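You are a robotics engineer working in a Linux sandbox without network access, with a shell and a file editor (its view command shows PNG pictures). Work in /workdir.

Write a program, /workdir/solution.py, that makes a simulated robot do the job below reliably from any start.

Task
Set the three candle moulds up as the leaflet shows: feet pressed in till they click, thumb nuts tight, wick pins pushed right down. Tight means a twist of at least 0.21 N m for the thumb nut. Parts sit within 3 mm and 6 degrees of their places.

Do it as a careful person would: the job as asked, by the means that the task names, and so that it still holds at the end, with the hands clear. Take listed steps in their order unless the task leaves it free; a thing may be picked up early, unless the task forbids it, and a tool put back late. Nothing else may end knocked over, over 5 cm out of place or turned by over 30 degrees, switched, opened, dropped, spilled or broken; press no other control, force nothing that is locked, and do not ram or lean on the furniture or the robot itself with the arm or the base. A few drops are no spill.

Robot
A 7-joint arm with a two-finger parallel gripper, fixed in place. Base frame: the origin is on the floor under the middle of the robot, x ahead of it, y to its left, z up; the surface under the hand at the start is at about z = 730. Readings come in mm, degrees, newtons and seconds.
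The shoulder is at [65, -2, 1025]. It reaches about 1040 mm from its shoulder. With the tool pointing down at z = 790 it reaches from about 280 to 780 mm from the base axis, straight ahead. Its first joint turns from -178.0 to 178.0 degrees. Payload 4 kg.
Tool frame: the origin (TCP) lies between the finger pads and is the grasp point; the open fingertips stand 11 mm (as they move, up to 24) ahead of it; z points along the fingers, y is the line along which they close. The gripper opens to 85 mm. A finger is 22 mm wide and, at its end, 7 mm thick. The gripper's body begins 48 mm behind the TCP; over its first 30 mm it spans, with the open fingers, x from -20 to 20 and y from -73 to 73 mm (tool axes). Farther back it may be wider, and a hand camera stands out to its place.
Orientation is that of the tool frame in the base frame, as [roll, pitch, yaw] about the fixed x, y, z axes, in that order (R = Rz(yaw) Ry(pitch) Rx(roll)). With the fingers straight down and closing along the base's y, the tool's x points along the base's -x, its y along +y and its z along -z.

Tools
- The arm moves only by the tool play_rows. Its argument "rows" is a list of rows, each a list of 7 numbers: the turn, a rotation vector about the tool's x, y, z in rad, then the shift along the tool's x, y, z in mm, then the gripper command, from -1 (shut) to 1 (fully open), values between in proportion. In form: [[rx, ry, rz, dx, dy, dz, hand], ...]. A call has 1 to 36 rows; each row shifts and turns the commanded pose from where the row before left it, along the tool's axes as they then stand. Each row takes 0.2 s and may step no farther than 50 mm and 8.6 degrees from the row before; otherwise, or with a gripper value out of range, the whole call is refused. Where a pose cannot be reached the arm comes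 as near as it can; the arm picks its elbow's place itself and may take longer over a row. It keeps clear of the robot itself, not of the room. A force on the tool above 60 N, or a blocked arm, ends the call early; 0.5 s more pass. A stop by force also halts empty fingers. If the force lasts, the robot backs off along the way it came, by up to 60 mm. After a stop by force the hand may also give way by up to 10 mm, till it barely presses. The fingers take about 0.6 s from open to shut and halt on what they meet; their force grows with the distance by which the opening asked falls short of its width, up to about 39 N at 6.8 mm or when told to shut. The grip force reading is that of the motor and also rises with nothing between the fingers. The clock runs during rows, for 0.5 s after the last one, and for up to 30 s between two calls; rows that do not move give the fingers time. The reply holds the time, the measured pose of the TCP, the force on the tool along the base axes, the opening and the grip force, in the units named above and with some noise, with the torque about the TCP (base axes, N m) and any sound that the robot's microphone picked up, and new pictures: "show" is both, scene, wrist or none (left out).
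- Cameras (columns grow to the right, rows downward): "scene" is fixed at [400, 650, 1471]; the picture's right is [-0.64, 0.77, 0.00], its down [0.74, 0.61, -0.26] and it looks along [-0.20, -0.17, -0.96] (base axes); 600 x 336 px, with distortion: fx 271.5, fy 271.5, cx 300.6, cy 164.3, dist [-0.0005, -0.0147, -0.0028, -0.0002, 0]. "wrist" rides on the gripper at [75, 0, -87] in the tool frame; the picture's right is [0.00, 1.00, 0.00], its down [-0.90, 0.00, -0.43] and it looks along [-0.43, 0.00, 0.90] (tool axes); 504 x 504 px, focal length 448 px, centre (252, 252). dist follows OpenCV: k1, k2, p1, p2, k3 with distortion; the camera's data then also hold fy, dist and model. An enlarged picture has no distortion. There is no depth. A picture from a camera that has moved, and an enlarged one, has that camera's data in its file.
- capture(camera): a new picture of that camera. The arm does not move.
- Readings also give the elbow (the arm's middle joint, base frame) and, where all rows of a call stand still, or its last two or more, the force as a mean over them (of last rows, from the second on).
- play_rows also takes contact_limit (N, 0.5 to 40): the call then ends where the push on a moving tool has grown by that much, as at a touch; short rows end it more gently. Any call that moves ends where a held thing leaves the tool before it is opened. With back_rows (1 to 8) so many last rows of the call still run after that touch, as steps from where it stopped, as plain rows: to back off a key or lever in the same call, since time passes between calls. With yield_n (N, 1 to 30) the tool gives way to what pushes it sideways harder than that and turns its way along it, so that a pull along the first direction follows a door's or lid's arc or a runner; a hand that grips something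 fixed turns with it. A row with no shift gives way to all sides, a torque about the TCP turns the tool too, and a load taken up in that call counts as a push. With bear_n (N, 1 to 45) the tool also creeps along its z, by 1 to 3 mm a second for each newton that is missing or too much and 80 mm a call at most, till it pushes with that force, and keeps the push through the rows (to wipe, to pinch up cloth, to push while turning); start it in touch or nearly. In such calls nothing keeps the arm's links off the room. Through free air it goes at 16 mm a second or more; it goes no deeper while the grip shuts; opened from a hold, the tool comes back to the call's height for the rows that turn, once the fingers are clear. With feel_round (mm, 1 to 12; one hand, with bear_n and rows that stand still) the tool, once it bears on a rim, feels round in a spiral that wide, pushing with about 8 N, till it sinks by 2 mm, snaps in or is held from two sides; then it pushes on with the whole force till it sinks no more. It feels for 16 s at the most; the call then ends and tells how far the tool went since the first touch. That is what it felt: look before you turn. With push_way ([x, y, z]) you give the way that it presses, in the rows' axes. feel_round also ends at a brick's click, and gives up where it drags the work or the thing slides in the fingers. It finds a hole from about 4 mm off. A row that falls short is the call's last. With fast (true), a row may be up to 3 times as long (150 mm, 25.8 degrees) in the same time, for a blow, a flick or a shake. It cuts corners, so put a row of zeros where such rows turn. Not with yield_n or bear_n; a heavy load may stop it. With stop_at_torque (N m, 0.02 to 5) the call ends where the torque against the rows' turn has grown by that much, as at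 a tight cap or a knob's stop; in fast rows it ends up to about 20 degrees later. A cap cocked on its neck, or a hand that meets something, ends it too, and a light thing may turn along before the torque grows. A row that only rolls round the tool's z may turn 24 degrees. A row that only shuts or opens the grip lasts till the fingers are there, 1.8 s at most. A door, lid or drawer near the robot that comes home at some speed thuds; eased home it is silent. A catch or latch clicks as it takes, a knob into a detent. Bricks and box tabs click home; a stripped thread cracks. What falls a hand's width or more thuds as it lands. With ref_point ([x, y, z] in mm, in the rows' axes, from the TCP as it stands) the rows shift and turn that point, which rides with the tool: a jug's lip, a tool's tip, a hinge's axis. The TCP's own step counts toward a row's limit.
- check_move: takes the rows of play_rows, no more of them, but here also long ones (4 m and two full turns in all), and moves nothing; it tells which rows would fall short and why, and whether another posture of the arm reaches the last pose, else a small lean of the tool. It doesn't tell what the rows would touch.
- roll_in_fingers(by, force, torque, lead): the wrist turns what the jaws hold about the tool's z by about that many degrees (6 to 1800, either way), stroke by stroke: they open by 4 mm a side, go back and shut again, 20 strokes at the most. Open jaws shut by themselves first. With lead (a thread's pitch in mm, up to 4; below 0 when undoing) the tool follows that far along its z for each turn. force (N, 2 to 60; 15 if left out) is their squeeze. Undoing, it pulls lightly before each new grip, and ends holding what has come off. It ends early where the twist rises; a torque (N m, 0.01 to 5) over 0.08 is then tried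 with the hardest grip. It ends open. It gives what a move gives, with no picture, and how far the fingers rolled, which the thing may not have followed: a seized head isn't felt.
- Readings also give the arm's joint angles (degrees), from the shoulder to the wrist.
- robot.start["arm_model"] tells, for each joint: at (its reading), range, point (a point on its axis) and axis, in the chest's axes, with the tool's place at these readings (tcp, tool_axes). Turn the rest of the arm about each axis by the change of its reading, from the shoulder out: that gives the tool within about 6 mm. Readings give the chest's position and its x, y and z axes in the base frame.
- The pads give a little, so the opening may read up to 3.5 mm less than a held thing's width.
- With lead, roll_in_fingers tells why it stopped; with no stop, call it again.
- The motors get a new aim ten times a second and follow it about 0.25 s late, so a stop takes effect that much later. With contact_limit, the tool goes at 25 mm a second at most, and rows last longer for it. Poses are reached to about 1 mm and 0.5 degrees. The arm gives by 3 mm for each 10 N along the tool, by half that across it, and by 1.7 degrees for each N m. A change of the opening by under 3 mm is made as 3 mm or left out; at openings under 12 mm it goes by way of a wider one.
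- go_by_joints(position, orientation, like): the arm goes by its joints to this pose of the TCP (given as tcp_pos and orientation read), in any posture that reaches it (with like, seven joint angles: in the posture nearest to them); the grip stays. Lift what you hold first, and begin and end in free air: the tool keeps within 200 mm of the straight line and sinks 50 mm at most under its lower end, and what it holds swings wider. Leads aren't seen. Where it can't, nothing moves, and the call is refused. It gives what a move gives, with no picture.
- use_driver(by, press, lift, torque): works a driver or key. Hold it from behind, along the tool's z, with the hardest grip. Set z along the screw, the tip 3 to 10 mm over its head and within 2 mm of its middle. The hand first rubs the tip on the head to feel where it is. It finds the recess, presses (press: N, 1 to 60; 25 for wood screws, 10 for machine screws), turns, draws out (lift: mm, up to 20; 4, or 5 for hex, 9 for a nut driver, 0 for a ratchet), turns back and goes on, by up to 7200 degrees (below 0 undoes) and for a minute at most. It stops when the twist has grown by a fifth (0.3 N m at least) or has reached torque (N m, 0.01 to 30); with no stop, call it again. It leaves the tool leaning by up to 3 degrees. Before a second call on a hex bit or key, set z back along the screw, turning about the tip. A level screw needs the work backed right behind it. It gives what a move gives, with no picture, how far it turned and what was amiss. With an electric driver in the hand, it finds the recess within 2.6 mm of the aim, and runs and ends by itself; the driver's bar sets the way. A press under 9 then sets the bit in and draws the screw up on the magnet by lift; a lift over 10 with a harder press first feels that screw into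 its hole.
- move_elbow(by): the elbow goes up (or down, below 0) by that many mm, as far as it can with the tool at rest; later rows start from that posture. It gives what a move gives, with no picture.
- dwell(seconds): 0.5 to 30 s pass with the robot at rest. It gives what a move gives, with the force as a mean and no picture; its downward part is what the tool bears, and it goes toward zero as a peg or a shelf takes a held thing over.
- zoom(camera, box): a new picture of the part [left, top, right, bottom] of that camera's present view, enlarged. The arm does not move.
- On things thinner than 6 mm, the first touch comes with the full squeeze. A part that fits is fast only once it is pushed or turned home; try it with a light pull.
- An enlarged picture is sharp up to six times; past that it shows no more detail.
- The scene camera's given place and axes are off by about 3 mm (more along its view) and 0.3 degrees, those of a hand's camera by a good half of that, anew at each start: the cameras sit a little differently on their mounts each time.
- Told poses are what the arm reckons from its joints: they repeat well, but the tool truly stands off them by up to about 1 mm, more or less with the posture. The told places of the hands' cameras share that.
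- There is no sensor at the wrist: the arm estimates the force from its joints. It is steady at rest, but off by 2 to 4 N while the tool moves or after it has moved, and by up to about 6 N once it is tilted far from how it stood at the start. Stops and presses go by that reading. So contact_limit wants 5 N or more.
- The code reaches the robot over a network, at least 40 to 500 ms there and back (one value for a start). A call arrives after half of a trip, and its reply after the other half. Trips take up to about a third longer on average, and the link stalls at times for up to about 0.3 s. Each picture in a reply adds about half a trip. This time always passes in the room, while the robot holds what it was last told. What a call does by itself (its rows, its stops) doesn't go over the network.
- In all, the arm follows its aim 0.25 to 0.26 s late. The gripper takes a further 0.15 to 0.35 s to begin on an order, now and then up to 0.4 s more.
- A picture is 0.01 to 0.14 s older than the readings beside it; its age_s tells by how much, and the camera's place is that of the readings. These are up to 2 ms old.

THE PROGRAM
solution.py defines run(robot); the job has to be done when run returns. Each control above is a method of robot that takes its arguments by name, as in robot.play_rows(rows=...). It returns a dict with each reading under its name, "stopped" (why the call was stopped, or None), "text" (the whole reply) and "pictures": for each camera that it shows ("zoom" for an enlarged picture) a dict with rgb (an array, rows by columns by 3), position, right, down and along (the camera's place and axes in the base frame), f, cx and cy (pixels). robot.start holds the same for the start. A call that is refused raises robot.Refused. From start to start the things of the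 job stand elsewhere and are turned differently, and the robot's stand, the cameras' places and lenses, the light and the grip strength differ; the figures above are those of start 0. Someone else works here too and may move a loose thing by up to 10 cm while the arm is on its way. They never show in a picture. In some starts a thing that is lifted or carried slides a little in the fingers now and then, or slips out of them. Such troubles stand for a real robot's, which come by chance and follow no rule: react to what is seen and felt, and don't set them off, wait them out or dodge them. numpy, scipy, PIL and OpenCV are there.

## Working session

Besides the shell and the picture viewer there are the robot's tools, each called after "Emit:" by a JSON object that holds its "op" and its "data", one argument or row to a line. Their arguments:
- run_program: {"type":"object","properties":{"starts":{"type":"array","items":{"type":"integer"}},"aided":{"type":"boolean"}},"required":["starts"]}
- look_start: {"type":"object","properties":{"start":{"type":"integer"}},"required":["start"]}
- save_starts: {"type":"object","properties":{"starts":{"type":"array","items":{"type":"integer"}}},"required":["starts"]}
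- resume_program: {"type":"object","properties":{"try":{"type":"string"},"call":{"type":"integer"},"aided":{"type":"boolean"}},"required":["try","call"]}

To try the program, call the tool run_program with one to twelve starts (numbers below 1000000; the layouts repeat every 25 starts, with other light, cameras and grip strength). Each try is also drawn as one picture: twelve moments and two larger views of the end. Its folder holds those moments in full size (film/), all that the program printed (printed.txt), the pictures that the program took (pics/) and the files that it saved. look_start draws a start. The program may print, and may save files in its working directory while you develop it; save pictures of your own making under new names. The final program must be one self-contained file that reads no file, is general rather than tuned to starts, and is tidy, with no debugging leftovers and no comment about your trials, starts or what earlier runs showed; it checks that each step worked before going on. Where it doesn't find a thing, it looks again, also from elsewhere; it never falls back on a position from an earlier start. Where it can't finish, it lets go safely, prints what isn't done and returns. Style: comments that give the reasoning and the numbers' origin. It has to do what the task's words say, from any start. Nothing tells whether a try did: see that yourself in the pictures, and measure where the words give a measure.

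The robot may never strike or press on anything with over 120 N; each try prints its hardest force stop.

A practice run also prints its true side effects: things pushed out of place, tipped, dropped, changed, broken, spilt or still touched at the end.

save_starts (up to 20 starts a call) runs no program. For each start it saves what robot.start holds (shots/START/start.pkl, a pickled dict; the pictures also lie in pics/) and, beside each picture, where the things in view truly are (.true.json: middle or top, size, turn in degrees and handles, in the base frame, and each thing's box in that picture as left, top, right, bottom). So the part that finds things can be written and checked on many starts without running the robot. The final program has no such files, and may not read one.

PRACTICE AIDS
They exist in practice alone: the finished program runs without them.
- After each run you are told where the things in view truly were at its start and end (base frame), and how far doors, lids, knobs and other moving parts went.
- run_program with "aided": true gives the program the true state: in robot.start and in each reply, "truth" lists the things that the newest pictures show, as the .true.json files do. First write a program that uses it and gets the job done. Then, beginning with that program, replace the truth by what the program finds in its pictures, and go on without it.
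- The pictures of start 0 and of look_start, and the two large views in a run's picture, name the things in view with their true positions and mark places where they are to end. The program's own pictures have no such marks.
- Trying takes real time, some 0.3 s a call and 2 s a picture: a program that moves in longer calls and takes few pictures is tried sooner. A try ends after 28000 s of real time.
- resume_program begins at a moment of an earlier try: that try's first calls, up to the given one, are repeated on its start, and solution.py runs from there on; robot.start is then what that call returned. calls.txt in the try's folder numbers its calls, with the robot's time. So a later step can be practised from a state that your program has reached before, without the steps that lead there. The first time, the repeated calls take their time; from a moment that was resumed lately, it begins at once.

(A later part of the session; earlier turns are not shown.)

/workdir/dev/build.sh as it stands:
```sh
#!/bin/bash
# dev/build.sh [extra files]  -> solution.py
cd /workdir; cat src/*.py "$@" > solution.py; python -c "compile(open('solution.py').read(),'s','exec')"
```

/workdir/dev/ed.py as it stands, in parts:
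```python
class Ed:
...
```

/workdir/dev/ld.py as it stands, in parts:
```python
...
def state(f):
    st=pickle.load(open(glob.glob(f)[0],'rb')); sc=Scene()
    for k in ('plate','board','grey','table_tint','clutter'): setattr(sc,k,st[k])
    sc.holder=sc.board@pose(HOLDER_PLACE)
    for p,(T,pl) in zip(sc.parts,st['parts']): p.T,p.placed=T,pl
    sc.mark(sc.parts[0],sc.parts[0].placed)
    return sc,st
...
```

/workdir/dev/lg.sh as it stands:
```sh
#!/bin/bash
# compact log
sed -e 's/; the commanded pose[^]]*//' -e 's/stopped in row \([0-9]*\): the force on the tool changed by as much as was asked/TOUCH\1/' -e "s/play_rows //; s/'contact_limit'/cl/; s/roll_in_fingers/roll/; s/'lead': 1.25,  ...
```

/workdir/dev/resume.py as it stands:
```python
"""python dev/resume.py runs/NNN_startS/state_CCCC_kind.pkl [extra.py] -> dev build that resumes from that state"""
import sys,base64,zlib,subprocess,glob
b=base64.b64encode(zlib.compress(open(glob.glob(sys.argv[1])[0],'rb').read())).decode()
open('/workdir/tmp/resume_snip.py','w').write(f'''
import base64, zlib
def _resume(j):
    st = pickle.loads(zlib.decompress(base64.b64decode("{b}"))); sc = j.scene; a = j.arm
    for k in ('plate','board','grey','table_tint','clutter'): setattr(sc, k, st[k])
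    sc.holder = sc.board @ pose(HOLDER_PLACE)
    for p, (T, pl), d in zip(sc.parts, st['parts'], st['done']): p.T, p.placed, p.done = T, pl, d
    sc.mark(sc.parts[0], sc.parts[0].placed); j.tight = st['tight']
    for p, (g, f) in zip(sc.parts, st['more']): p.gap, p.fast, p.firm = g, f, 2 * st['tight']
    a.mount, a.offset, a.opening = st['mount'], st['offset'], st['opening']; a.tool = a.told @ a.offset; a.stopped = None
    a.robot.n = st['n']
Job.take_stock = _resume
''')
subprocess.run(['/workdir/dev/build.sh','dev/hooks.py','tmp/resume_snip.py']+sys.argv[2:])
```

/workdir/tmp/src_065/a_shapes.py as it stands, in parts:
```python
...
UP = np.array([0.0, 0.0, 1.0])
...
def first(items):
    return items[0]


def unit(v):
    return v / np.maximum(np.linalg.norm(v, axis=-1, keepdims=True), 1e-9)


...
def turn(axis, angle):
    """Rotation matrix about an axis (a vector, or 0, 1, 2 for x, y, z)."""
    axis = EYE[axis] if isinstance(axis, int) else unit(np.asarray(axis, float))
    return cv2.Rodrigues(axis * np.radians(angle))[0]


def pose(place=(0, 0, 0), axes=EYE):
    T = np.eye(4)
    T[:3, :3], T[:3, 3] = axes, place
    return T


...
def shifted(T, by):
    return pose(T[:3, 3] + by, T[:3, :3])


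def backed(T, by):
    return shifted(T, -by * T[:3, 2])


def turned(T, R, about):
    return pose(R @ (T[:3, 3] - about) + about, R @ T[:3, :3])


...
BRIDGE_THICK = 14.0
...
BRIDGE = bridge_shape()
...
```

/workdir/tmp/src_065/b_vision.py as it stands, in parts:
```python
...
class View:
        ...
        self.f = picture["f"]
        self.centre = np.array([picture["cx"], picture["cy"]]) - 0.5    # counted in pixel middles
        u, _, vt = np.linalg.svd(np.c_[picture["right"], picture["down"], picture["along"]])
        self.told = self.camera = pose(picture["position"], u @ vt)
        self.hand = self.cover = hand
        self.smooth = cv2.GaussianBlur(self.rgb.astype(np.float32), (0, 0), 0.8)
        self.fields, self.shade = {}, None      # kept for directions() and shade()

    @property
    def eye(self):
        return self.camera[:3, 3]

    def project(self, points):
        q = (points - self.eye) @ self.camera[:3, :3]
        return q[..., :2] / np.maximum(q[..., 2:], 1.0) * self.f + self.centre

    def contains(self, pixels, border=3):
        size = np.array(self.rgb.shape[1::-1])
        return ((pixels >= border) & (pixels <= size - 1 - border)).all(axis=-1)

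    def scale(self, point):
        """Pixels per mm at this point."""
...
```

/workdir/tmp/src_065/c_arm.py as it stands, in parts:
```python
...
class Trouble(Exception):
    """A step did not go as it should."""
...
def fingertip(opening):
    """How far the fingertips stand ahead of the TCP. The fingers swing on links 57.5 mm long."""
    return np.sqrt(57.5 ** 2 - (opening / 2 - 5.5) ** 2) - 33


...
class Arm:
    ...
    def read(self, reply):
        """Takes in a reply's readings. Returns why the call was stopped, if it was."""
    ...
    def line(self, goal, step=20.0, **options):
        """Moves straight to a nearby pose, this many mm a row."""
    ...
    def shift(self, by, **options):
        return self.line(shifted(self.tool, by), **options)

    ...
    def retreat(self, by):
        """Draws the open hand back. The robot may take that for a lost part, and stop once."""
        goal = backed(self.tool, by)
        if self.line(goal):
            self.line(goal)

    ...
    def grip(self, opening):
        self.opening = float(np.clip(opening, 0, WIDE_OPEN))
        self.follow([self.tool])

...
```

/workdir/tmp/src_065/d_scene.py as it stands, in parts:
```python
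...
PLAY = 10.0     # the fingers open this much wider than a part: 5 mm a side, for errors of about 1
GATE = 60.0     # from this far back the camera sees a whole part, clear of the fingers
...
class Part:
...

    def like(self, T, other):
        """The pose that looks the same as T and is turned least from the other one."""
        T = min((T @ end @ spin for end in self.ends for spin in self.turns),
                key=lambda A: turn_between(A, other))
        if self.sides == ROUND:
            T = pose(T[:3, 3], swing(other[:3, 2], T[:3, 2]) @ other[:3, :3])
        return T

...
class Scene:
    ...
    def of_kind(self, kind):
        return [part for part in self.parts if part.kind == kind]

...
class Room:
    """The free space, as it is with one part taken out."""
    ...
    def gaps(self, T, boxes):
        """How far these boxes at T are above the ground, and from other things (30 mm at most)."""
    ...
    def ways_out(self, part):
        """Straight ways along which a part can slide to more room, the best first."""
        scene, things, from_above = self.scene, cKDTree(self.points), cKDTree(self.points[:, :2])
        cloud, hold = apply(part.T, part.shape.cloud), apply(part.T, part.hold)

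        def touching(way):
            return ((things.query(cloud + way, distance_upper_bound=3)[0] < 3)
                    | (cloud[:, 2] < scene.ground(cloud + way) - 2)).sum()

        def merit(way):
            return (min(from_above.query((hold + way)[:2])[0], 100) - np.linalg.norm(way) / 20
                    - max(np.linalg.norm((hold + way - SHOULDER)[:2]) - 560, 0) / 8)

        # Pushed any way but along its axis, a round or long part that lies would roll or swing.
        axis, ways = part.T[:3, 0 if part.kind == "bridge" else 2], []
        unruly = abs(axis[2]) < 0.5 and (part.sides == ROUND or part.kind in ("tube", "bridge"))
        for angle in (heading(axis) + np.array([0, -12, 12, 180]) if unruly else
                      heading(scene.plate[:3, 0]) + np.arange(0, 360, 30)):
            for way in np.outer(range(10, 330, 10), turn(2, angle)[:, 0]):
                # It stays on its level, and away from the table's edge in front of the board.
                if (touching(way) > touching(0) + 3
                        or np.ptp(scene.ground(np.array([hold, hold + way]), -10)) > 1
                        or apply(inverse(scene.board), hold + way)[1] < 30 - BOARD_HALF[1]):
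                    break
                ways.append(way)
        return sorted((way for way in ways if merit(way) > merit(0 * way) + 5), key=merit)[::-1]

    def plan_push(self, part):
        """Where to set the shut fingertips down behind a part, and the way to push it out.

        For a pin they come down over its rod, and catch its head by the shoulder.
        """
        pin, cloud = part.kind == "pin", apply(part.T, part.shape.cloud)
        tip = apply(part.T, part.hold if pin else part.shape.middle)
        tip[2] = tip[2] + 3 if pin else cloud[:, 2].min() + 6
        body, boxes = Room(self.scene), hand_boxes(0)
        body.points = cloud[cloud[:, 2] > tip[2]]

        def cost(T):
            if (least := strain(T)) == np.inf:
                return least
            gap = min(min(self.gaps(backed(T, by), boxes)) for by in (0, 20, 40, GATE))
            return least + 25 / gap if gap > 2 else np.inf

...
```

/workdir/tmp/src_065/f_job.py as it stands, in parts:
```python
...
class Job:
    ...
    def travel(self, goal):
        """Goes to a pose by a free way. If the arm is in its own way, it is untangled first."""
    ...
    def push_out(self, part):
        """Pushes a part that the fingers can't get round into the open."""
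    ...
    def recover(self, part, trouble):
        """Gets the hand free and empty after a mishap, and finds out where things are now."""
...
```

View /workdir/runs/067_start529/v048_near.jpg

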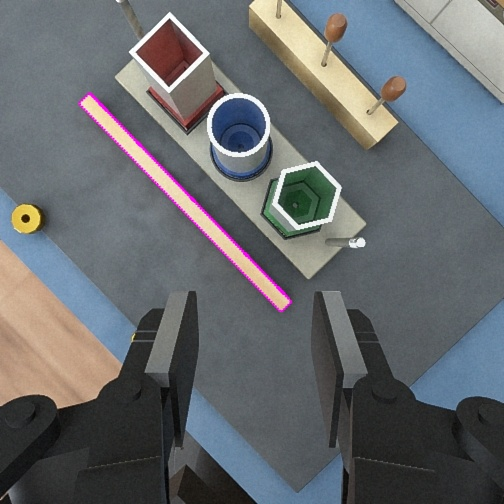

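```bash
cd /workdir && cat src/e_search.py
```

```text
# ------------------------------------------------------------------------------------------------
# Finding things whose place isn't known
# ------------------------------------------------------------------------------------------------

def sweep(shape, T, views, shifts):
    """How well the edges' directions agree with the shape at T, for each of many shifts of it."""
    total, count = np.zeros(len(shifts)), np.zeros(len(shifts))
    for view in views:
        i, _, normals = outline(shape, T, view, clip=False)
        some = np.linspace(0, len(i) - 1, min(80, len(i))).astype(int)
        R, (nx, ny) = view.camera[:3, :3], normals[some].T.astype(np.float32)
        q = (((apply(T, shape.points[i[some]]) - view.eye) @ R).astype(np.float32)
             + (shifts @ R).astype(np.float32)[:, None])
        at = q[..., :2] * (view.f / np.maximum(q[..., 2:], 1)) + view.centre.astype(np.float32)
        field = sample(view.directions(apply(T, shape.middle)), at)
        total += field[..., 0] @ (nx * nx - ny * ny) + field[..., 1] @ (2 * nx * ny)
        count += sample(view.clear, at).mean(axis=1)
    # Half a view's worth of misses is added, so that a scrap at a picture's edge can't win.
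    return total / 80 / (count + 0.5)


def matches(shape, poses, views, spots, most, apart, weight=lambda T, spots: 1):
    """The best poses of the shape, among these poses round the origin shifted to these spots.

    The outline depends on where a thing is seen from, so it is drawn anew for each 120 mm square.
    """
    if not len(spots):
        return []
    scores, which = np.zeros(len(spots)), np.zeros(len(spots), int)
    squares = np.unique((spots[:, :2] - spots[:, :2].min(axis=0)) // 120, axis=0,
                        return_inverse=True)[1].ravel()
    for square in np.unique(squares):
        i = np.flatnonzero(squares == square)
        middle = spots[i].mean(axis=0)
        seeing = [view for view in views if view.sees(spots[i]).any()]
        table = np.array([sweep(shape, shifted(T, middle), seeing, spots[i] - middle)
                          * weight(T, spots[i]) for T in poses])
        scores[i], which[i] = table.max(axis=0), table.argmax(axis=0)
    found = []
    while len(found) < most and scores.max() > 0:
        best = scores.argmax()
        found.append(shifted(poses[which[best]], spots[best]))
        scores[np.linalg.norm(spots - spots[best], axis=1) < apart] = 0
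    return found


NUDGES = np.array(list(itertools.product(np.arange(-3, 3.1, 1.5), repeat=3)))


def climb(shape, T, views, about, axes=(0, 1, 2)):
    """Shifts a rough pose, and turns it about these of its axes, while the edges agree better.

    A fit alone may take a thin rim's inner edge for the outer one; this is too coarse for that.
    """
    best = 0
    for step in (7, 3.5):
        angle = np.degrees(step / shape.radius)
        spins = [EYE] + [turn(T[:3, axis], way * angle) for axis in axes for way in (-1, 1)]
        for _ in range(6):
            poses = [turned(T, R, apply(T, about)) for R in spins]
            table = np.array([sweep(shape, A, views, NUDGES) for A in poses])
            if table.max() < best + 0.005:
                break
            spin, nudge = np.unravel_index(table.argmax(), table.shape)
            best, T = table.max(), shifted(poses[spin], NUDGES[nudge])
    return T


def slid(T, views):
    """The bridge's long edges fit anywhere along it. This finds where its holes and ends do too.

    One near view shows no end and can't tell one hole from the next, 75 mm on.
    """
    most = 105 if len(views) > 1 else 36
    return max((T @ pose([x, 0, 0]) for x in np.arange(-most, most + 1, 1.5)),
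               key=lambda A: agreement(BRIDGE, A, views)[0])


WIDE, NARROW = (5, 4, 3, 3, 2, 2, 1.5, 1.5), (3, 2, 2, 1.5, 1, 1)    # a fit's reaches


def find_flat(shape, views, spots, yaws):
    """Looks for the plate or the board on these spots. Returns the best fit's merit and pose."""
    poses = [pose(axes=turn(2, yaw)) for yaw in yaws]
    found = [(0, None)]
    for T in matches(shape, poses, views, spots, 3, 20):
        for yaw in (0, 180):    # end for end they look nearly the same, so both ways are fitted
            A = climb(shape, T @ pose(axes=turn(2, yaw)), views, (0, 0, 0), axes=[2])
            A = fit(shape, A, views, (8, 8, 3, 0.01, 0.01, 15), WIDE)
            share, count = agreement(shape, A, views)
            found.append((share * min(count / 350, 1), levelled(A, T[2, 3])))
    return max(found, key=first)


def calibrate(survey, close, plate):
    """The error of the camera's mount, and the plate's pose.

    close holds four views of the plate with the hand turned by quarters. Each alone puts the plate
    off its place by the mount's error, which turns with the hand; so their mean is a good start.
    """
    views, seeming = survey + close, []
    for view in views:
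        view.camera = view.told
    for view in close:
        found = matches(PLATE, [pose(axes=plate[:3, :3])], [view], grid(plate, 14, 2), 1, 20)
        T = climb(PLATE, found[0] if found else plate, [view], (0, 0, 0), axes=[2])
        seeming.append(fit(PLATE, T, [view], (8, 8, 3, 0.01, 0.01, 5), WIDE))
    plate = levelled(np.mean(seeming, axis=0), BOARD_Z)
    mount = pose(np.mean([(plate - T)[:3, 3] @ view.told[:3, :3]
                          for T, view in zip(seeming, close)], axis=0))
    moved = np.r_[mount[:3, 3], 0, 0, 0]
    # The mount is off by about 2 mm and 0.2 degrees. The plate lies level, on the board.
    prior = np.diag(1 / np.r_[[2.0] * 3, [0.004] * 3, 9, 9, 0.1, 1e-4, 1e-4, 0.1] ** 2)
    for reach in (3, 2, 2, 1.5, 1, 0.7, 0.7):
        above = plate[2, 3] - BOARD_Z
        matrix, vector = prior.copy(), -prior @ np.r_[moved, 0, 0, above, 0, 0, 0]
        for view in views:
            view.camera = view.told @ mount
            rows, misses, weights, _ = edge_equations(PLATE, plate, view, reach, plate[:3, 3])
            spin = rows[:, 3:] + np.cross(plate[:3, 3] - view.eye, rows[:, :3])
            R = view.camera[:3, :3]
            rows = np.c_[-rows[:, :3] @ R, -spin @ R, rows]
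            matrix += rows.T @ (rows * weights[:, None])
            vector += rows.T @ (weights * misses)
        step = np.linalg.solve(matrix, vector)
        moved += step[:6]
        mount = mount @ pose(step[:3], cv2.Rodrigues(step[3:6])[0])
        plate = shifted(turned(plate, cv2.Rodrigues(step[9:])[0], plate[:3, 3]), step[6:9])
    return mount, plate


def lying(part, tilts, step):
    """Poses of a part that touch the level z = 0, with the place to hold it over the origin.

    From one to the next, no point of the part moves much farther than step.
    """
    shape, hold = part.shape, part.hold
    coarse = np.degrees(step / np.linalg.norm(shape.cloud - hold, axis=1).max())
    spin = np.degrees(step / np.linalg.norm(shape.cloud[:, :2], axis=1).max())
    for tilt in tilts:
        rolls = np.arange(0, 360 / part.sides, spin)
        yaws = np.arange(0, 360, coarse / max(np.sin(np.radians(tilt)), 1e-3))
        if part.kind == "bridge":
            yaws, rolls = np.arange(0, 360 if tilt else 180, spin), [0]
        elif tilt == 90:    # on its side it lies on a face, and a tube has two like ends
            yaws, rolls = yaws[yaws < (180 if part.kind == "tube" else 360)], [0]
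        for yaw, roll in itertools.product(yaws, rolls):
            yield rested(part, turn(2, yaw) @ turn(0, tilt) @ turn(2, roll))


def coloured(part, tint):
    """Which of these tints, taken against the board's grey, are the part's."""
    along, across = tint @ unit(part.tint), tint @ unit(part.tint[::-1] * [1, -1])
    return (along > 0.6 * np.linalg.norm(part.tint)) & (abs(across) < 0.55 * along)


def colour_share(part, view, scene):
    """A picture of how far each pixel's surroundings have the part's colour."""
    tint = view.tint - scene.grey
    if part.tint is None:   # metal is as grey as the board, but lighter or darker in most places
        mask = (np.linalg.norm(tint, axis=2) < 0.3) & (abs(shade(view, scene) - 1) > 0.2)
        return cv2.GaussianBlur(mask.astype(np.float32), (0, 0), 12)
    mask = coloured(part, tint)
    if np.linalg.norm(part.tint) < 0.5:     # bright light washes a pale part's top out to white
        mask |= view.smooth.max(axis=2) > 245
    return cv2.GaussianBlur(mask.astype(np.float32), (0, 0), 3)


def usual_tint(views, points):
    return np.median(np.concatenate([pick_up(view.tint, view.project(points))[view.sees(points)]
                                     for view in views]), axis=0)


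def shade(view, scene):
    """Where a pixel has the tint of the board or table behind it, its brightness against theirs."""
    if view.shade is None:
        rows, columns = np.indices(view.clear.shape)
        rays = np.dstack([columns - view.centre[0], rows - view.centre[1],
                          np.full(rows.shape, view.f)]) @ view.camera[:3, :3].T
        hits = view.eye + rays * (BOARD_Z - view.eye[2]) / rays[..., 2:]
        outside = (abs(apply(inverse(scene.board), hits)[..., :2]) - BOARD_HALF).max(axis=2)
        light, view.shade = view.smooth.sum(axis=2), np.full(rows.shape, np.inf)
        for area, tint in ((outside < 6, scene.grey), (outside > -6, scene.table_tint)):
            alike = area & (np.linalg.norm(view.tint - tint, axis=2) < 0.17) & (view.clear > 0)
            if alike.any():
                view.shade[alike] = light[alike] / np.median(light[alike])
    return view.shade


def stands_out(points, views, scene):
    """The share of these points that don't look like bare ground: over half for a real part."""
    shades = np.concatenate([pick_up(shade(view, scene), view.project(points[view.sees(points)]))
                             for view in views])
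    return ((shades < 0.75) | (shades > 1.3)).sum() / max(len(shades), 1)


def colour_shown(part, T, views, scene):
    """The share of a part's points that are in sight and have its colour, in the best view."""
    cloud = apply(T, part.shape.cloud)
    return max((coloured(part, pick_up(view.tint, view.project(cloud)) - scene.grey)
                & view.sees(cloud) & ~hidden(cloud, view.eye, view.cover)).mean() for view in views)


def way_round(nut, T, views, scene):
    """A nut's rim fits the same edges either way round, so its collar has to decide.

    From the side, that shows by its colour. A flat nut is upside down if half or more of the
    collar's edges agree; on a bare top, highlights give up to 0.3.
    """
    over = turned(T, T[:3, :3] @ DOWN @ T[:3, :3].T, apply(T, NUT_RIM * UP))
    if abs(T[2, 2]) < 0.9:
        return max((T, fit(NUT, over, views, (2, 2, 1, 3, 3, 5), NARROW)),
                   key=lambda A: colour_shown(nut, A, views, scene))
    down, up = sorted((T, over), key=lambda A: A[2, 2])
    down = fit(NUT, down, views, (2, 2, 1, 2, 2, 10), NARROW)
    return down if agreement(NUT_COLLAR, down, views)[0] > 0.4 else up


def fit_held_pin(expected, views, axes, head):
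    """Fits a pin that is held by its head. Returns the merit of the fit, and the pose.

    One camera hardly tells how far off so thin a thing is. But it only slides along itself, or
    swings round the line along which the fingers close (the second of these axes), so those poses
    are tried. Its tip matters most. The bridge's hole has the same outline, but is darker.
    """
    best, view, rod = (0, expected), views[-1], np.outer(range(5, 70, 5), UP)
    for angle, slide in itertools.product(sorted(np.arange(-15, 15.1, 1.5), key=abs), (0, -5)):
        T = shifted(turned(expected, turn(axes[:, 1], angle), apply(expected, head)),
                    slide * axes[:, 2])
        T = fit(PIN, T, views, (0.5, 0.5, 3, 1, 5, 0.01), axes=axes, about=head)
        light = pick_up(view.smooth, view.project(apply(T, rod))).sum(axis=1)
        tip = agreement(PIN_TIP, T, [view])[0] * (light[0] > 0.75 * np.median(light))
        best = max(best, (0.7 * agreement(PIN, T, views)[0] + 0.3 * tip - abs(angle) / 300, T),
                   key=first)
        if best[0] > 0.88:
            break
    return best


SURE, GOOD, LIKELY = 0.68, 0.6, 0.46    # merits of a fit


def measure(part, T, views, scene):
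    """Fits a loose part from the guess T. Returns the merit of the fit, and the pose.

    A right fit scores 0.6 to 0.95, or 0.5 for a lying tube, whose sides mirror the table. Straight
    edges of other things may score that much too, so the pose also has to make sense: it rests on
    something, is no other part's, and doesn't frame bare ground; one that lies on another thing
    may owe its score to that. On its side, a part shows its colour on 0.4 of it or more in any
    light, but so may a cloth's fold. A slight tilt is hard to tell from none, so the part counts
    as upright unless that fits worse.
    """
    shape = part.shape
    views = [view for view in views if view.sees(apply(T, [part.hold]))[0]]
    if not views:
        return 0, T
    others = cKDTree(np.concatenate([apply(A, other.cloud) for other, A in scene.things(part)]))
    twins = [apply(other.T, shape.middle) for other in scene.of_kind(part.kind)
             if other is not part and other.T is not None]

    def merit(T):
        share, count = agreement(shape, T, views)
        if part.kind == "pin":      # its rod alone fits end for end as well
            hits, shown = agreement(PIN_HEAD, T, views)
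            share = min(share, hits * shown / (shown + 10) + 0.3)
        cloud = apply(T, shape.cloud)
        lowest = (cloud[:, 2] - scene.ground(cloud)).min()
        floating = min(abs(lowest), others.query(cloud, distance_upper_bound=30)[0].min())
        middle = apply(T, shape.middle)
        taken, doubted = (any(np.hypot(*(middle - spot)[:2]) < part.width / 2 for spot in spots)
                          for spots in (twins, part.doubted))
        perched = cloud[:, 2].min() > BOARD_Z + 8 and T[2, 2] < 0.9
        unlike = part.tint is not None and abs(T[2, 2]) < 0.9 and (
            colour_shown(part, T, views, scene) < 0.2
            or (np.hypot(*(scene.clutter - apply(T, part.hold))[:, :2].T) < 6).any())
        return (share * count / (count + 20) - (max(floating, -lowest - SEAT_HIGH, 2.5) - 2.5) / 30
                - 0.5 * taken - 0.2 * (doubted + unlike) - 0.1 * perched
                - max(0.35 - stands_out(cloud, views, scene), 0))

    def stood(T):
        T = turned(T, swing(T[:3, 2], UP * np.sign(T[2, 2])), apply(T, part.hold))
        floors = np.r_[scene.ground(T[None, :3, 3]), scene.tops(T[None, :3, 3], part)]
        drop = min(floors + shape.high[2] * (T[2, 2] < 0) - T[2, 3], key=abs)
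        sight = np.mean([view.eye for view in views], axis=0) - apply(T, shape.middle)
        T = shifted(T, sight * drop / sight[2])     # this way it stays in its place in the picture
        doubt = (8, 8, 0.01, 0.7, 0.7, 0.01) if part.kind == "pin" else FLAT    # pins have play
        return fit(shape, T, views, doubt, NARROW)

    def head_room(T):
        head = apply(T, [part.hold])
        return head[0, 2] - scene.ground(head)[0] - part.width / 2

    near = fit(shape, T, views, (2, 2, 1, 3, 3, 5), NARROW)
    far = fit(shape, climb(shape, T, views, part.hold), views, reaches=NARROW)
    near, far = (way_round(part, A, views, scene) if part.kind == "nut" else
                 max((A @ end for end in part.ends), key=lambda A: A[2, 2]) for A in (near, far))
    # One view hardly tells a small part's tilt, so there the guess is given some credit.
    near, far = (merit(near), near), (merit(far), far)
    best = near if near[0] + 0.08 * (len(views) == 1) > far[0] else far
    level = [stood(A) for _, A in (near, far) if abs(A[2, 2]) > np.cos(np.radians(10))]
    if part.kind == "pin":      # so thin that its height is unsure; but a lying one's head is down
        level += [fit(shape, shifted(A, -head_room(A) * UP), views, (8, 8, 0.01, 3, 3, 15), NARROW,
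                      about=part.hold) for _, A in (near, far) if abs(head_room(A)) < 4.5]
    if not level:
        return best
    share, T = max([(merit(A), A) for A in level], key=first)
    if part.kind == "bridge" and LIKELY < share < 0.82:     # its long edges alone score up to 0.8
        along = stood(slid(T, views))
        share, T = max((share, T), (merit(along), along), key=first)
    return (max(share, best[0]), T) if share > min(best[0] - 0.12, SURE) else best


def find_part(part, views, scene, spots, guesses):
    """Looks for a part at these poses, then on these spots. Returns fits, the best first."""
    fits, leads = [measure(part, T, views, scene) for T in guesses], []
    if any(merit >= SURE for merit, _ in fits):
        return sorted(fits, key=first, reverse=True)
    spots = np.c_[spots[:, :2], scene.ground(spots)]
    taken = [apply(T, shape.cloud) for shape, T in scene.things(part) if shape is not HOLDER]
    free = cKDTree(np.concatenate(taken)[:, :2]).query(spots[:, :2])[0] > part.width / 3
    tops = np.c_[spots[:, :2], scene.tops(spots, part)]
    layers = spots[free], tops[~free | (tops[:, 2] > spots[:, 2])]  # on the ground, and on things
    shares = [colour_share(part, view, scene) for view in views]

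    def colour(points):
        seen = np.array([view.sees(points) for view in views])
        found = [pick_up(share, view.project(points)) for share, view in zip(shares, views)]
        return (seen * found).sum(axis=0) / np.maximum(seen.sum(axis=0), 1)

    def filled(T, spots):
        """A tube's highlights pass for its edges; so its colour has to show all along it, too."""
        if part.kind != "tube":
            return 1
        return np.mean([colour(spots + apply(T, height * UP)) for height in (10, 40, 70)], axis=0)

    def try_out(tilts, spots, most):
        poses = list(lying(part, tilts, 8))
        spots = spots[colour(spots + apply(poses[0], part.hold)) > 0.3]
        found = matches(part.shape, poses, views, spots, most, part.width * 0.8, filled)
        for rank, T in enumerate(found):
            leads.append((rank, apply(T, part.hold)))
            fits.append(measure(part, T, views, scene))
            if fits[-1][0] >= SURE:
                return True

    # Most parts stand upright or nearly so. Other ways to lie are tried only if none fits well.
    usual = [[0], [90]] if part.kind in ("tube", "pin") else [[0]]
    if not any(try_out(tilts, spots, 5) for spots in layers for tilts in usual):
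        spots = np.concatenate(layers)
        for _, lead in sorted(leads, key=first)[:8]:
            near = spots[np.linalg.norm((spots - lead)[:, :2], axis=1) < 25]
            if any(try_out(tilts, near, 1) for tilts in ([17], [45], [90], [180])):
                break
    return sorted(fits, key=first, reverse=True)


def find_clutter(views, scene):
    """Points round the space that other things may fill: all that no view has seen through.

    Views from above can't bound the height of wide things, so that is taken from what they are:
    cloths and tins stay under 65 mm, and the leaflet leans back from 15 mm behind the board.
    """
    u, v, h = np.meshgrid(*(np.arange(*span, 6.0) for span in ((-520, 560), (-170, 400), (6, 275))),
                          indexing="ij")
    filled = h < np.maximum(1.45 * (v - BOARD_HALF[1] - 15), 65)
    points = apply(scene.board, np.stack([u, v, h], axis=-1)[filled])
    empty = points[:, 2] < scene.ground(points, 4) + 4
    lowest_first = sorted(scene.things(), key=lambda thing: apply(thing[1], thing[0].middle)[2])
    for view in views:
        # How far each pixel sees: to the ground, or to one of the known things. Shadows are ground
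        # too, but white paper or cloth is not.
        bare = np.float32(9999) * (shade(view, scene) < 1.35)
        free = cv2.morphologyEx(bare, cv2.MORPH_OPEN, np.ones((5, 5)))
        for shape, T in lowest_first:
            for face in apply(T, shape.faces):
                corners = np.round(view.project(face)).astype(np.int32)
                depth = float(np.linalg.norm(face - view.eye, axis=1).max())
                cv2.fillConvexPoly(free, corners, depth)
                cv2.polylines(free, [corners], True, depth, 5)
        free = cv2.dilate(free, np.ones((3, 3))) * view.clear
        empty |= np.linalg.norm(points - view.eye, axis=1) < pick_up(free, view.project(points))
    known = cKDTree(np.concatenate([apply(T, shape.cloud) for shape, T in scene.things()]))
    empty |= known.query(points, distance_upper_bound=12)[0] < 12
    filled[filled] = ~empty
    solid = ndimage.binary_opening(filled, np.ones((2, 2, 1)))
    shell = solid & ~ndimage.binary_erosion(solid, border_value=1)
    return apply(scene.board, np.stack([u, v, h], axis=-1)[shell])
```

```bash
cd /workdir && cat > tmp/e1.py <<'EOF'
import sys; sys.path.insert(0,'/workdir/dev')
from ed import Ed
with Ed('src/d_scene.py') as r:
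    r('''    def route(self, start, roll, goal, opening, load=None):''',
'''    def plan_topple(self, bridge):
        """Where to pinch a bridge that stands on its narrow side, and the pose to swing it to.

        Tipped by over 30 degrees on its lower edge, it falls the rest of the way. Returns the
        cost first.
        """
        options, edge = [], np.array([0, -bridge.width / 2, 0])
        for end, spin, along, twist in itertools.product(bridge.ends, bridge.turns,
                                                         range(-90, 91, 30), (0, 180)):
            G = backed(pose([along, 3, BRIDGE_THICK / 2], turn(0, 90) @ turn(2, twist)),
                       fingertip(BRIDGE_THICK))
            start, tipped, flat = (bridge.T @ end @ spin @ turned(np.eye(4), turn(0, -angle), edge)
                                   for angle in (0, 42, 90))
            hands = start @ G, shifted(tipped, 4 * UP) @ G
            options.append((sum(self.cost(T, BRIDGE_THICK, 0) for T in hands) + abs(along) / 60
                            + 25 / max(self.gaps(flat, bridge.box)[1], 1), *hands))
        return min(options, key=first)

    def route(self, start, roll, goal, opening, load=None):''')
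with Ed('src/f_job.py') as r:
    r('''    # Fitting parts ---''',
'''    def topple(self, part):
        """Tips the bridge flat if it stands on its narrow side. Returns whether that was tried."""
        arm = self.arm
        if part.kind != "bridge" or abs(part.T[2, 2]) > 0.6:
            return False
        cost, start, tipped = Room(self.scene, part).plan_topple(part)
        if cost == np.inf:
            return False
        arm.grip(BRIDGE_THICK + PLAY)
        self.travel(backed(start, GATE))
        for by in (35, 22):
            arm.line(backed(start, by))
        if not arm.line(start, contact_limit=10):
            arm.grip(0)
            arm.shift(4 * UP)
            arm.line(tipped, contact_limit=15)
            arm.grip(BRIDGE_THICK + PLAY)
        arm.retreat(GATE)
        return True

    # Fitting parts ---''')
    r('''            with suppress(Trouble):
                self.push_out(part)
''','''            with suppress(Trouble):
                if not self.topple(part):
                    self.push_out(part)
''')
EOF
python tmp/e1.py && awk 'length>100' src/*.py; cat > tmp/t1.py <<'EOF'
exec(open('dev/ld.py').read())
sc,st=state('runs/067_start529/state_0295_bridge.pkl')
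b=sc.of_kind('bridge')[0]
b.T=pose([0,0,0],turn(2,90)@turn(0,89)); b.T[:3,3]=np.array([375,418,751])-b.T[:3,:3]@BRIDGE.middle
t=time.time(); c,A,B=Room(sc,b).plan_topple(b); print(c,time.time()-t); print(A,B)
for x in (385,392,398):
    b.T[0,3]=x-(b.T[:3,:3]@BRIDGE.middle)[0]
    c,A,B=Room(sc,b).plan_topple(b); print(x,c,A[:3,3],B[:3,2])
print(sc.plate)
EOF
python tmp/t1.py; python dev/resume.py runs/067_start529/state_0295_bridge.pkl
```

```text
inf 0.21183252334594727
[[  0.     1.     0.02 374.52]
 [  1.    -0.    -0.   328.  ]
 [  0.     0.02  -1.   778.48]
 [  0.     0.     0.     1.  ]] [[  0.     0.73   0.68 346.4 ]
 [  1.    -0.    -0.   328.  ]
 [  0.     0.68  -0.73 776.53]
 [  0.     0.     0.     1.  ]]
385 inf [384.52 328.   778.48] [ 0.68 -0.   -0.73]
392 inf [391.52 328.   778.48] [ 0.68 -0.   -0.73]
398 inf [397.52 328.   778.48] [ 0.68 -0.   -0.73]
[[  0.     1.     0.   449.16]
 [ -1.     0.     0.   419.14]
 [  0.     0.     1.   738.89]
 [  0.     0.     0.     1.  ]]
```

```bash
cd /workdir && cp tmp/src_065/*.py src/ && cat > tmp/e1.py <<'EOF'
import sys; sys.path.insert(0,'/workdir/dev')
from ed import Ed
with Ed('src/d_scene.py') as r:
    r('''    def like(self, T, other):''',
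'''    @property
    def edgewise(self):
        """Whether this is the bridge, standing on its narrow side, where it can't be gripped."""
        return self.kind == "bridge" and abs(self.T[2, 2]) < 0.6

    def like(self, T, other):''')
    r('''        return sorted((way for way in ways if merit(way) > merit(0 * way) + 5), key=merit)[::-1]
''','''        ways = sorted((way for way in ways if merit(way) > merit(0 * way) + 5), key=merit)[::-1]
        if part.edgewise:   # a push of 14 mm across its top edge tips it flat
            across = sorted(np.outer((-30, 30), unit(np.cross(axis, UP))), key=merit)[::-1]
            ways[:0] = [way for way in across if touching(way) <= touching(0) + 3]
        return ways
''')
    r('''        tip[2] = tip[2] + 3 if pin else cloud[:, 2].min() + 6
''','''        tip[2] = tip[2] + 3 if pin else cloud[:, 2].min() + (18 if part.edgewise else 6)
''')
EOF
python tmp/e1.py && awk 'length>100' src/*.py; cat > tmp/t1.py <<'EOF'
exec(open('dev/ld.py').read())
sc,st=state('runs/067_start529/state_0295_bridge.pkl')
b=sc.of_kind('bridge')[0]
b.T=pose([0,0,0],turn(2,90)@turn(0,89)); b.T[:3,3]=np.array([375,418,751])-b.T[:3,:3]@BRIDGE.middle
for x in (375,385,392,401):
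    b.T[0,3]=x-(b.T[:3,:3]@BRIDGE.middle)[0]
    t=time.time()
    try: A,w=Room(sc,b).plan_push(b); print(x,A[:3,3],A[:3,2],A[:3,1],w,time.time()-t)
    except Trouble as e: print(x,e)
EOF
python tmp/t1.py; python dev/resume.py runs/067_start529/state_0295_bridge.pkl
```

```text
375 [396.32 418.   780.18] [ 0.28 -0.   -0.96] [-0. -1. -0.] [-30.   0.  -0.] 15.34748101234436
385 [378.32 578.   780.18] [ 0.28  0.   -0.96] [ 0. -1. -0.] [  -0. -210.    0.] 42.16165852546692
392 [385.32 578.   780.18] [ 0.28  0.   -0.96] [ 0. -1. -0.] [  -0. -210.    0.] 41.217663526535034
401 [394.32 578.   780.18] [ 0.28  0.   -0.96] [0. 1. 0.] [  -0. -220.    0.] 40.65813112258911
```

```bash
cd /workdir && sed -i 's/(18 if part.edgewise else 6)/(21 if part.edgewise else 6)/' src/d_scene.py && python tmp/t1.py && cat > tmp/stop_after_bridge.py <<'EOF'
_fin = Job.finish
def _only(j, part):
    if part.kind == 'nut': raise SystemExit
    return _fin(j, part)
def _stop(j, part, step):
    if part.kind == 'nut': return False
    return _att(j, part, step)
_att = Job.attend_to; Job.attend_to = _stop
_rs = Job.take_stock
def _rs2(j):
    _rs(j); j.arm.opening = 0.0
    b = j.scene.of_kind('bridge')[0]
    j.recover(b, Trouble('x'))
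Job.take_stock = _rs2
EOF
python dev/resume.py runs/067_start529/state_0295_bridge.pkl tmp/stop_after_bridge.py
```

```text
375 [395.63 418.   783.88] [ 0.14 -0.   -0.99] [-0. -1. -0.] [-30.   0.  -0.] 15.811236143112183
385 [405.63 418.   783.88] [ 0.14 -0.   -0.99] [-0. -1. -0.] [-30.   0.  -0.] 15.603829145431519
392 [385.32 578.   783.18] [ 0.28  0.   -0.96] [ 0. -1. -0.] [  -0. -210.    0.] 40.104724645614624
401 [394.32 578.   783.18] [ 0.28  0.   -0.96] [ 0. -1. -0.] [  -0. -220.    0.] 39.21240592002869
```

Emit:
{"op": "resume_program", "data": {
  "try": "067_start529",
  "call": 323
}}

```text
start 529: the program ran to its end; ended at 637 s after 45 calls; force stops 0; side effects: none; picture: runs/068_start529/film.png
truly, at the start (base frame, mm): square mould tube middle [602.0, 177.0, 777.0], turned -138.0 degrees; wick pin middle [554.0, 480.0, 799.0], turned -90.0 degrees; round mould tube middle [318.0, 160.0, 779.0], turned 14.0 degrees; wick pin middle [554.0, 421.0, 799.0], turned -90.0 degrees; six-sided mould tube middle [263.0, 280.0, 779.0], turned -61.0 degrees; wick pin middle [554.0, 359.0, 799.0], turned -90.0 degrees; wick bridge middle [348.0, 420.0, 746.0], turned -90.0 degrees; square mould foot middle [474.0, 622.0, 753.0], turned 53.0 degrees; round mould foot middle [565.0, 688.0, 753.0], turned 7.0 degrees; six-sided mould foot middle [342.0, 640.0, 753.0], turned 149.0 degrees; thumb nut middle [253.0, 517.0, 747.0], turned 70.0 degrees; thumb nut middle [253.0, 350.0, 747.0], turned 130.0 degrees; leaf cloth middle [584.0, -12.0, 751.0], its own corners [[485.0, 0.0, 740.0], [573.0, 21.0, 731.0], [739.0, 51.0, 740.0], [584.0, -122.0, 732.0]], 28% lying open; candle tin lid middle [680.0, 160.0, 737.0], turned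 -90.0 degrees; mould base plate middle [450.0, 420.0, 809.0], turned -90.0 degrees; candle mould board middle [420.0, 420.0, 754.0], turned -90.0 degrees
truly, at the end (base frame, mm): square mould tube middle [450.0, 496.0, 808.0], turned -90.0 degrees; wick pin middle [554.0, 480.0, 799.0], turned -90.0 degrees; round mould tube middle [450.0, 420.0, 808.0], turned 96.0 degrees; wick pin middle [554.0, 421.0, 799.0], turned -90.0 degrees; six-sided mould tube middle [451.0, 345.0, 808.0], turned 30.0 degrees; wick pin middle [554.0, 359.0, 799.0], turned -90.0 degrees; wick bridge middle [450.0, 419.0, 855.0], turned -90.0 degrees; square mould foot middle [450.0, 495.0, 765.0], turned 90.0 degrees; round mould foot middle [450.0, 420.0, 765.0], turned -127.0 degrees; six-sided mould foot middle [450.0, 345.0, 765.0], turned -90.0 degrees; thumb nut middle [253.0, 517.0, 747.0], turned 70.0 degrees; thumb nut middle [253.0, 350.0, 747.0], turned 130.0 degrees; mould base plate middle [450.0, 420.0, 809.0], turned -90.0 degrees; candle mould board middle [420.0, 420.0, 754.0], turned -90.0 degrees; candle mould leaflet middle [759.0, 488.0, 863.0], turned -86.0 degrees
Trouble: there is no room to take the bridge.
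Not done. Still left: 2 thumb nuts to fit, 3 wick pins to fit, the thumb nuts to tighten.
```

```bash
cd /workdir && dev/lg.sh 068_start529 170 | tail -40; cut -c1-150 runs/068_start529/arm.txt | sed -n 1,24p
```

```text
 295 0 !! TROUBLE Trouble(x) 
 301 560 find bridge 2 [(0.89, [375, 418, 752], 89)] 4s [v1, v2]
 301 560 == bridge [382. 417.9 752. ] y90.2 t89.4 real 226s
 301 560 !! TROUBLE Cornered(there is no room to take the bridge) choose:1756 < take:1765 < install:1954 < finish:2099 < attend_to:2083
 316 604 find bridge 2 [(0.89, [350, 419, 746], 0)] 1s [v3, v4]
 316 604 grasp (0.0, 0.0, 0.0, 0.0, 0.0) direct lean 0
 319 610 gate bridge 0.86 moved [-0.1 -0.4 -0. ] tilt 0.0 v5
 325 618 took 24.0
 327 621 held [ 0.85 92. ] slid [ 0.1 -0.4 0. ] 0.8 [v6]
 331 624 held [ 0.88 92. ] slid [-0.1 0. -0.3] 0.9 [v7]
 335 628 glide miss [-0.3 0.12 2.04] 0.15
 336 632 * {cl: 6} [449.8, 419.1, 875.8] F [0.5, 0.5, -0.3] w 24.0 [TOUCH20]
 339 635 inspect 1.29 0.95 [ 0.1 -0.4 1.3] y179.9 t0.5 v8
296 play_rows 1 551.7 [348.7, 418.7, 937.9] [179.9, -0.3, 89.6] [1.0, 0.3, -1.5] [0.15, 0.17, 0.03] 34.1 [20.3, 53.1, -74.4, 81.8, 51.0, 82.4, -4.7] N
297 play_rows 3 552.9 [348.4, 418.3, 977.9] [179.9, -0.4, 89.5] [0.1, -0.3, -1.5] [0.16, -0.09, -0.01] 34.1 [20.5, 50.2, -75.5, 77.7, 48.2, 86.7, -2.3
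298 play_rows 15 556.6 [374.5, 326.2, 1080.4] [-179.9, -24.2, 46.0] [0.0, 0.2, -2.4] [0.19, -0.02, -0.03] 34.1 [-19.6, 24.8, -91.2, 100.5, 38.7, 60.3,
300 play_rows 10 559.5 [251.5, 411.0, 1080.8] [179.8, -24.2, 65.2] [0.9, -0.9, -0.5] [0.21, 0.18, -0.06] 34.1 [-0.5, 24.1, -90.5, 100.4, 38.0, 60.0, -
302 play_rows 1 581.1 [251.8, 411.4, 1080.7] [179.8, -24.2, 65.2] [0.6, -0.8, 0.0] [0.19, 0.11, -0.08] 0.0 [-0.3, 24.2, -90.3, 100.4, 38.1, 60.0, -33.
303 play_rows 21 586.0 [399.2, 418.4, 845.2] [180.0, 0.2, 0.1] [1.4, 0.5, 0.0] [0.13, 0.32, 0.11] 0.0 [25.4, 52.4, -49.0, 81.9, 41.2, 64.7, -81.0] Non
304 play_rows 2 587.1 [399.6, 416.3, 819.8] [179.6, -0.2, 0.1] [1.2, 0.3, 0.3] [0.2, 0.17, 0.09] 0.0 [26.2, 53.9, -47.1, 83.4, 42.7, 61.7, -82.3] None
305 play_rows 1 587.9 [400.2, 417.9, 805.4] [-179.7, 0.0, 0.1] [-1.2, -0.2, -0.6] [0.14, -0.08, 0.07] 0.0 [26.2, 55.1, -46.4, 84.2, 43.4, 59.4, -82.5]
306 play_rows 1 588.8 [400.2, 417.1, 794.7] [179.9, 0.2, 0.1] [0.4, 0.1, -1.3] [0.12, 0.02, 0.0] 0.0 [26.6, 56.0, -45.6, 84.2, 43.7, 58.8, -82.7] None
307 play_rows 7 590.8 [399.3, 416.8, 782.5] [179.9, 0.2, 0.1] [1.7, -0.4, -1.5] [0.14, 0.21, 0.02] 0.0 [26.7, 57.1, -45.3, 84.8, 44.9, 57.6, -83.7] No
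308 play_rows 4 592.7 [369.0, 417.1, 782.5] [179.9, 0.1, 0.1] [1.9, -0.9, -0.8] [0.25, 0.44, -0.01] 0.0 [28.6, 55.1, -44.7, 89.1, 44.7, 55.1, -87.6] N
309 play_rows 1 593.5 [373.2, 417.5, 782.6] [179.9, 0.2, 0.0] [0.6, 0.4, -0.5] [-0.03, 0.04, 0.04] 0.0 [28.4, 55.4, -44.7, 88.4, 44.6, 55.4, -87.0] No
310 play_rows 3 594.8 [373.3, 417.0, 842.9] [179.9, 0.1, 0.1] [0.3, -0.1, -1.1] [0.23, 0.06, -0.11] 0.0 [26.6, 50.8, -48.7, 86.0, 41.0, 62.4, -84.4] N
311 play_rows 1 596.0 [373.0, 417.4, 842.8] [179.9, 0.1, -0.4] [0.5, -0.7, -1.1] [0.27, 0.17, -0.01] 34.1 [26.7, 50.8, -48.7, 85.9, 40.9, 62.4, -84.8]
312 play_rows 2 597.1 [372.6, 417.5, 883.4] [-180.0, 0.1, -0.4] [-0.1, 0.9, -1.2] [-0.05, 0.07, -0.07] 34.1 [26.2, 47.5, -50.1, 83.4, 37.9, 67.0, -82.
313 play_rows 17 601.1 [371.5, 324.8, 1079.1] [179.7, -24.2, 46.8] [1.3, 0.9, -2.4] [0.01, 0.21, 0.02] 34.1 [-20.4, 21.4, -88.2, 101.1, 34.1, 57.7, -2
315 play_rows 10 604.1 [248.1, 409.5, 1081.6] [179.8, -24.1, 65.4] [0.8, -1.4, -1.3] [0.3, 0.11, -0.05] 34.1 [-1.0, 21.5, -88.3, 100.5, 34.2, 58.4, -3
317 play_rows 1 606.3 [248.2, 409.5, 1081.6] [179.8, -24.1, 65.4] [0.8, -1.3, -1.3] [0.26, 0.12, -0.03] 34.1 [-1.0, 21.5, -88.3, 100.5, 34.2, 58.4, -3
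318 play_rows 16 610.2 [349.6, 418.9, 825.5] [-179.7, 0.2, 89.9] [-0.4, 0.6, -0.5] [0.03, -0.16, 0.08] 34.1 [22.5, 59.1, -64.1, 89.1, 55.7, 68.6, -7.6
320 play_rows 2 611.6 [350.1, 418.6, 801.2] [179.6, 0.1, 89.9] [0.4, 0.1, 0.1] [0.13, 0.2, -0.09] 34.1 [23.3, 60.5, -61.8, 90.7, 57.9, 65.6, -9.4] Non
321 play_rows 1 612.5 [350.6, 419.3, 787.9] [-179.9, -0.1, 90.4] [-0.2, 0.3, -0.6] [0.2, 0.02, -0.04] 34.1 [23.3, 61.8, -61.1, 90.8, 58.7, 64.2, -8.9]
322 play_rows 2 614.0 [350.1, 418.1, 766.4] [-179.8, -0.1, 89.8] [1.5, 0.5, 0.7] [0.05, 0.22, -0.04] 34.1 [23.6, 63.7, -60.0, 91.6, 60.9, 62.5, -10.9]
323 play_rows 1 614.9 [350.4, 419.0, 766.6] [-179.9, -0.1, 89.9] [0.1, -0.9, -0.4] [0.25, -0.06, 0.04] 34.1 [23.6, 63.8, -60.0, 91.5, 60.9, 62.5, -10.
324 play_rows 1 616.3 [350.4, 419.0, 766.6] [-179.8, -0.1, 89.9] [0.0, -1.3, -1.4] [0.32, 0.01, 0.01] 24.0 [23.6, 63.8, -60.0, 91.5, 60.9, 62.5, -10.8
```

```bash
cd /workdir; for r in 026 027 028 029 035 043 057 058 065 066; do for d in runs/${r}_start*; do grep -h "slipped out" $d/printed.txt 2>/dev/null | sed "s|^|$d |"; done; done | awk '{print $1, $4,$5}' | sed 's/slipped//' | column -c 200; for d in runs/061_start*; do echo $d $(tail -1 $d/printed.txt); done
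```

```text
runs/061_start500 Not done. Still left: 1 wick pin to fit.
runs/061_start502 The moulds are set up.
runs/061_start503 The moulds are set up.
runs/061_start507 Not done. Still left: 1 wick pin to fit.
runs/061_start509 Not done. Still left: 1 thumb nut to fit, 3 wick pins to fit, the thumb nuts to tighten.
runs/061_start512 The moulds are set up.
runs/061_start514 The moulds are set up.
runs/061_start517 The moulds are set up.
runs/061_start519 Not done. Still left: 1 wick pin to fit.
runs/061_start523 The moulds are set up.bash: column: command not found
```

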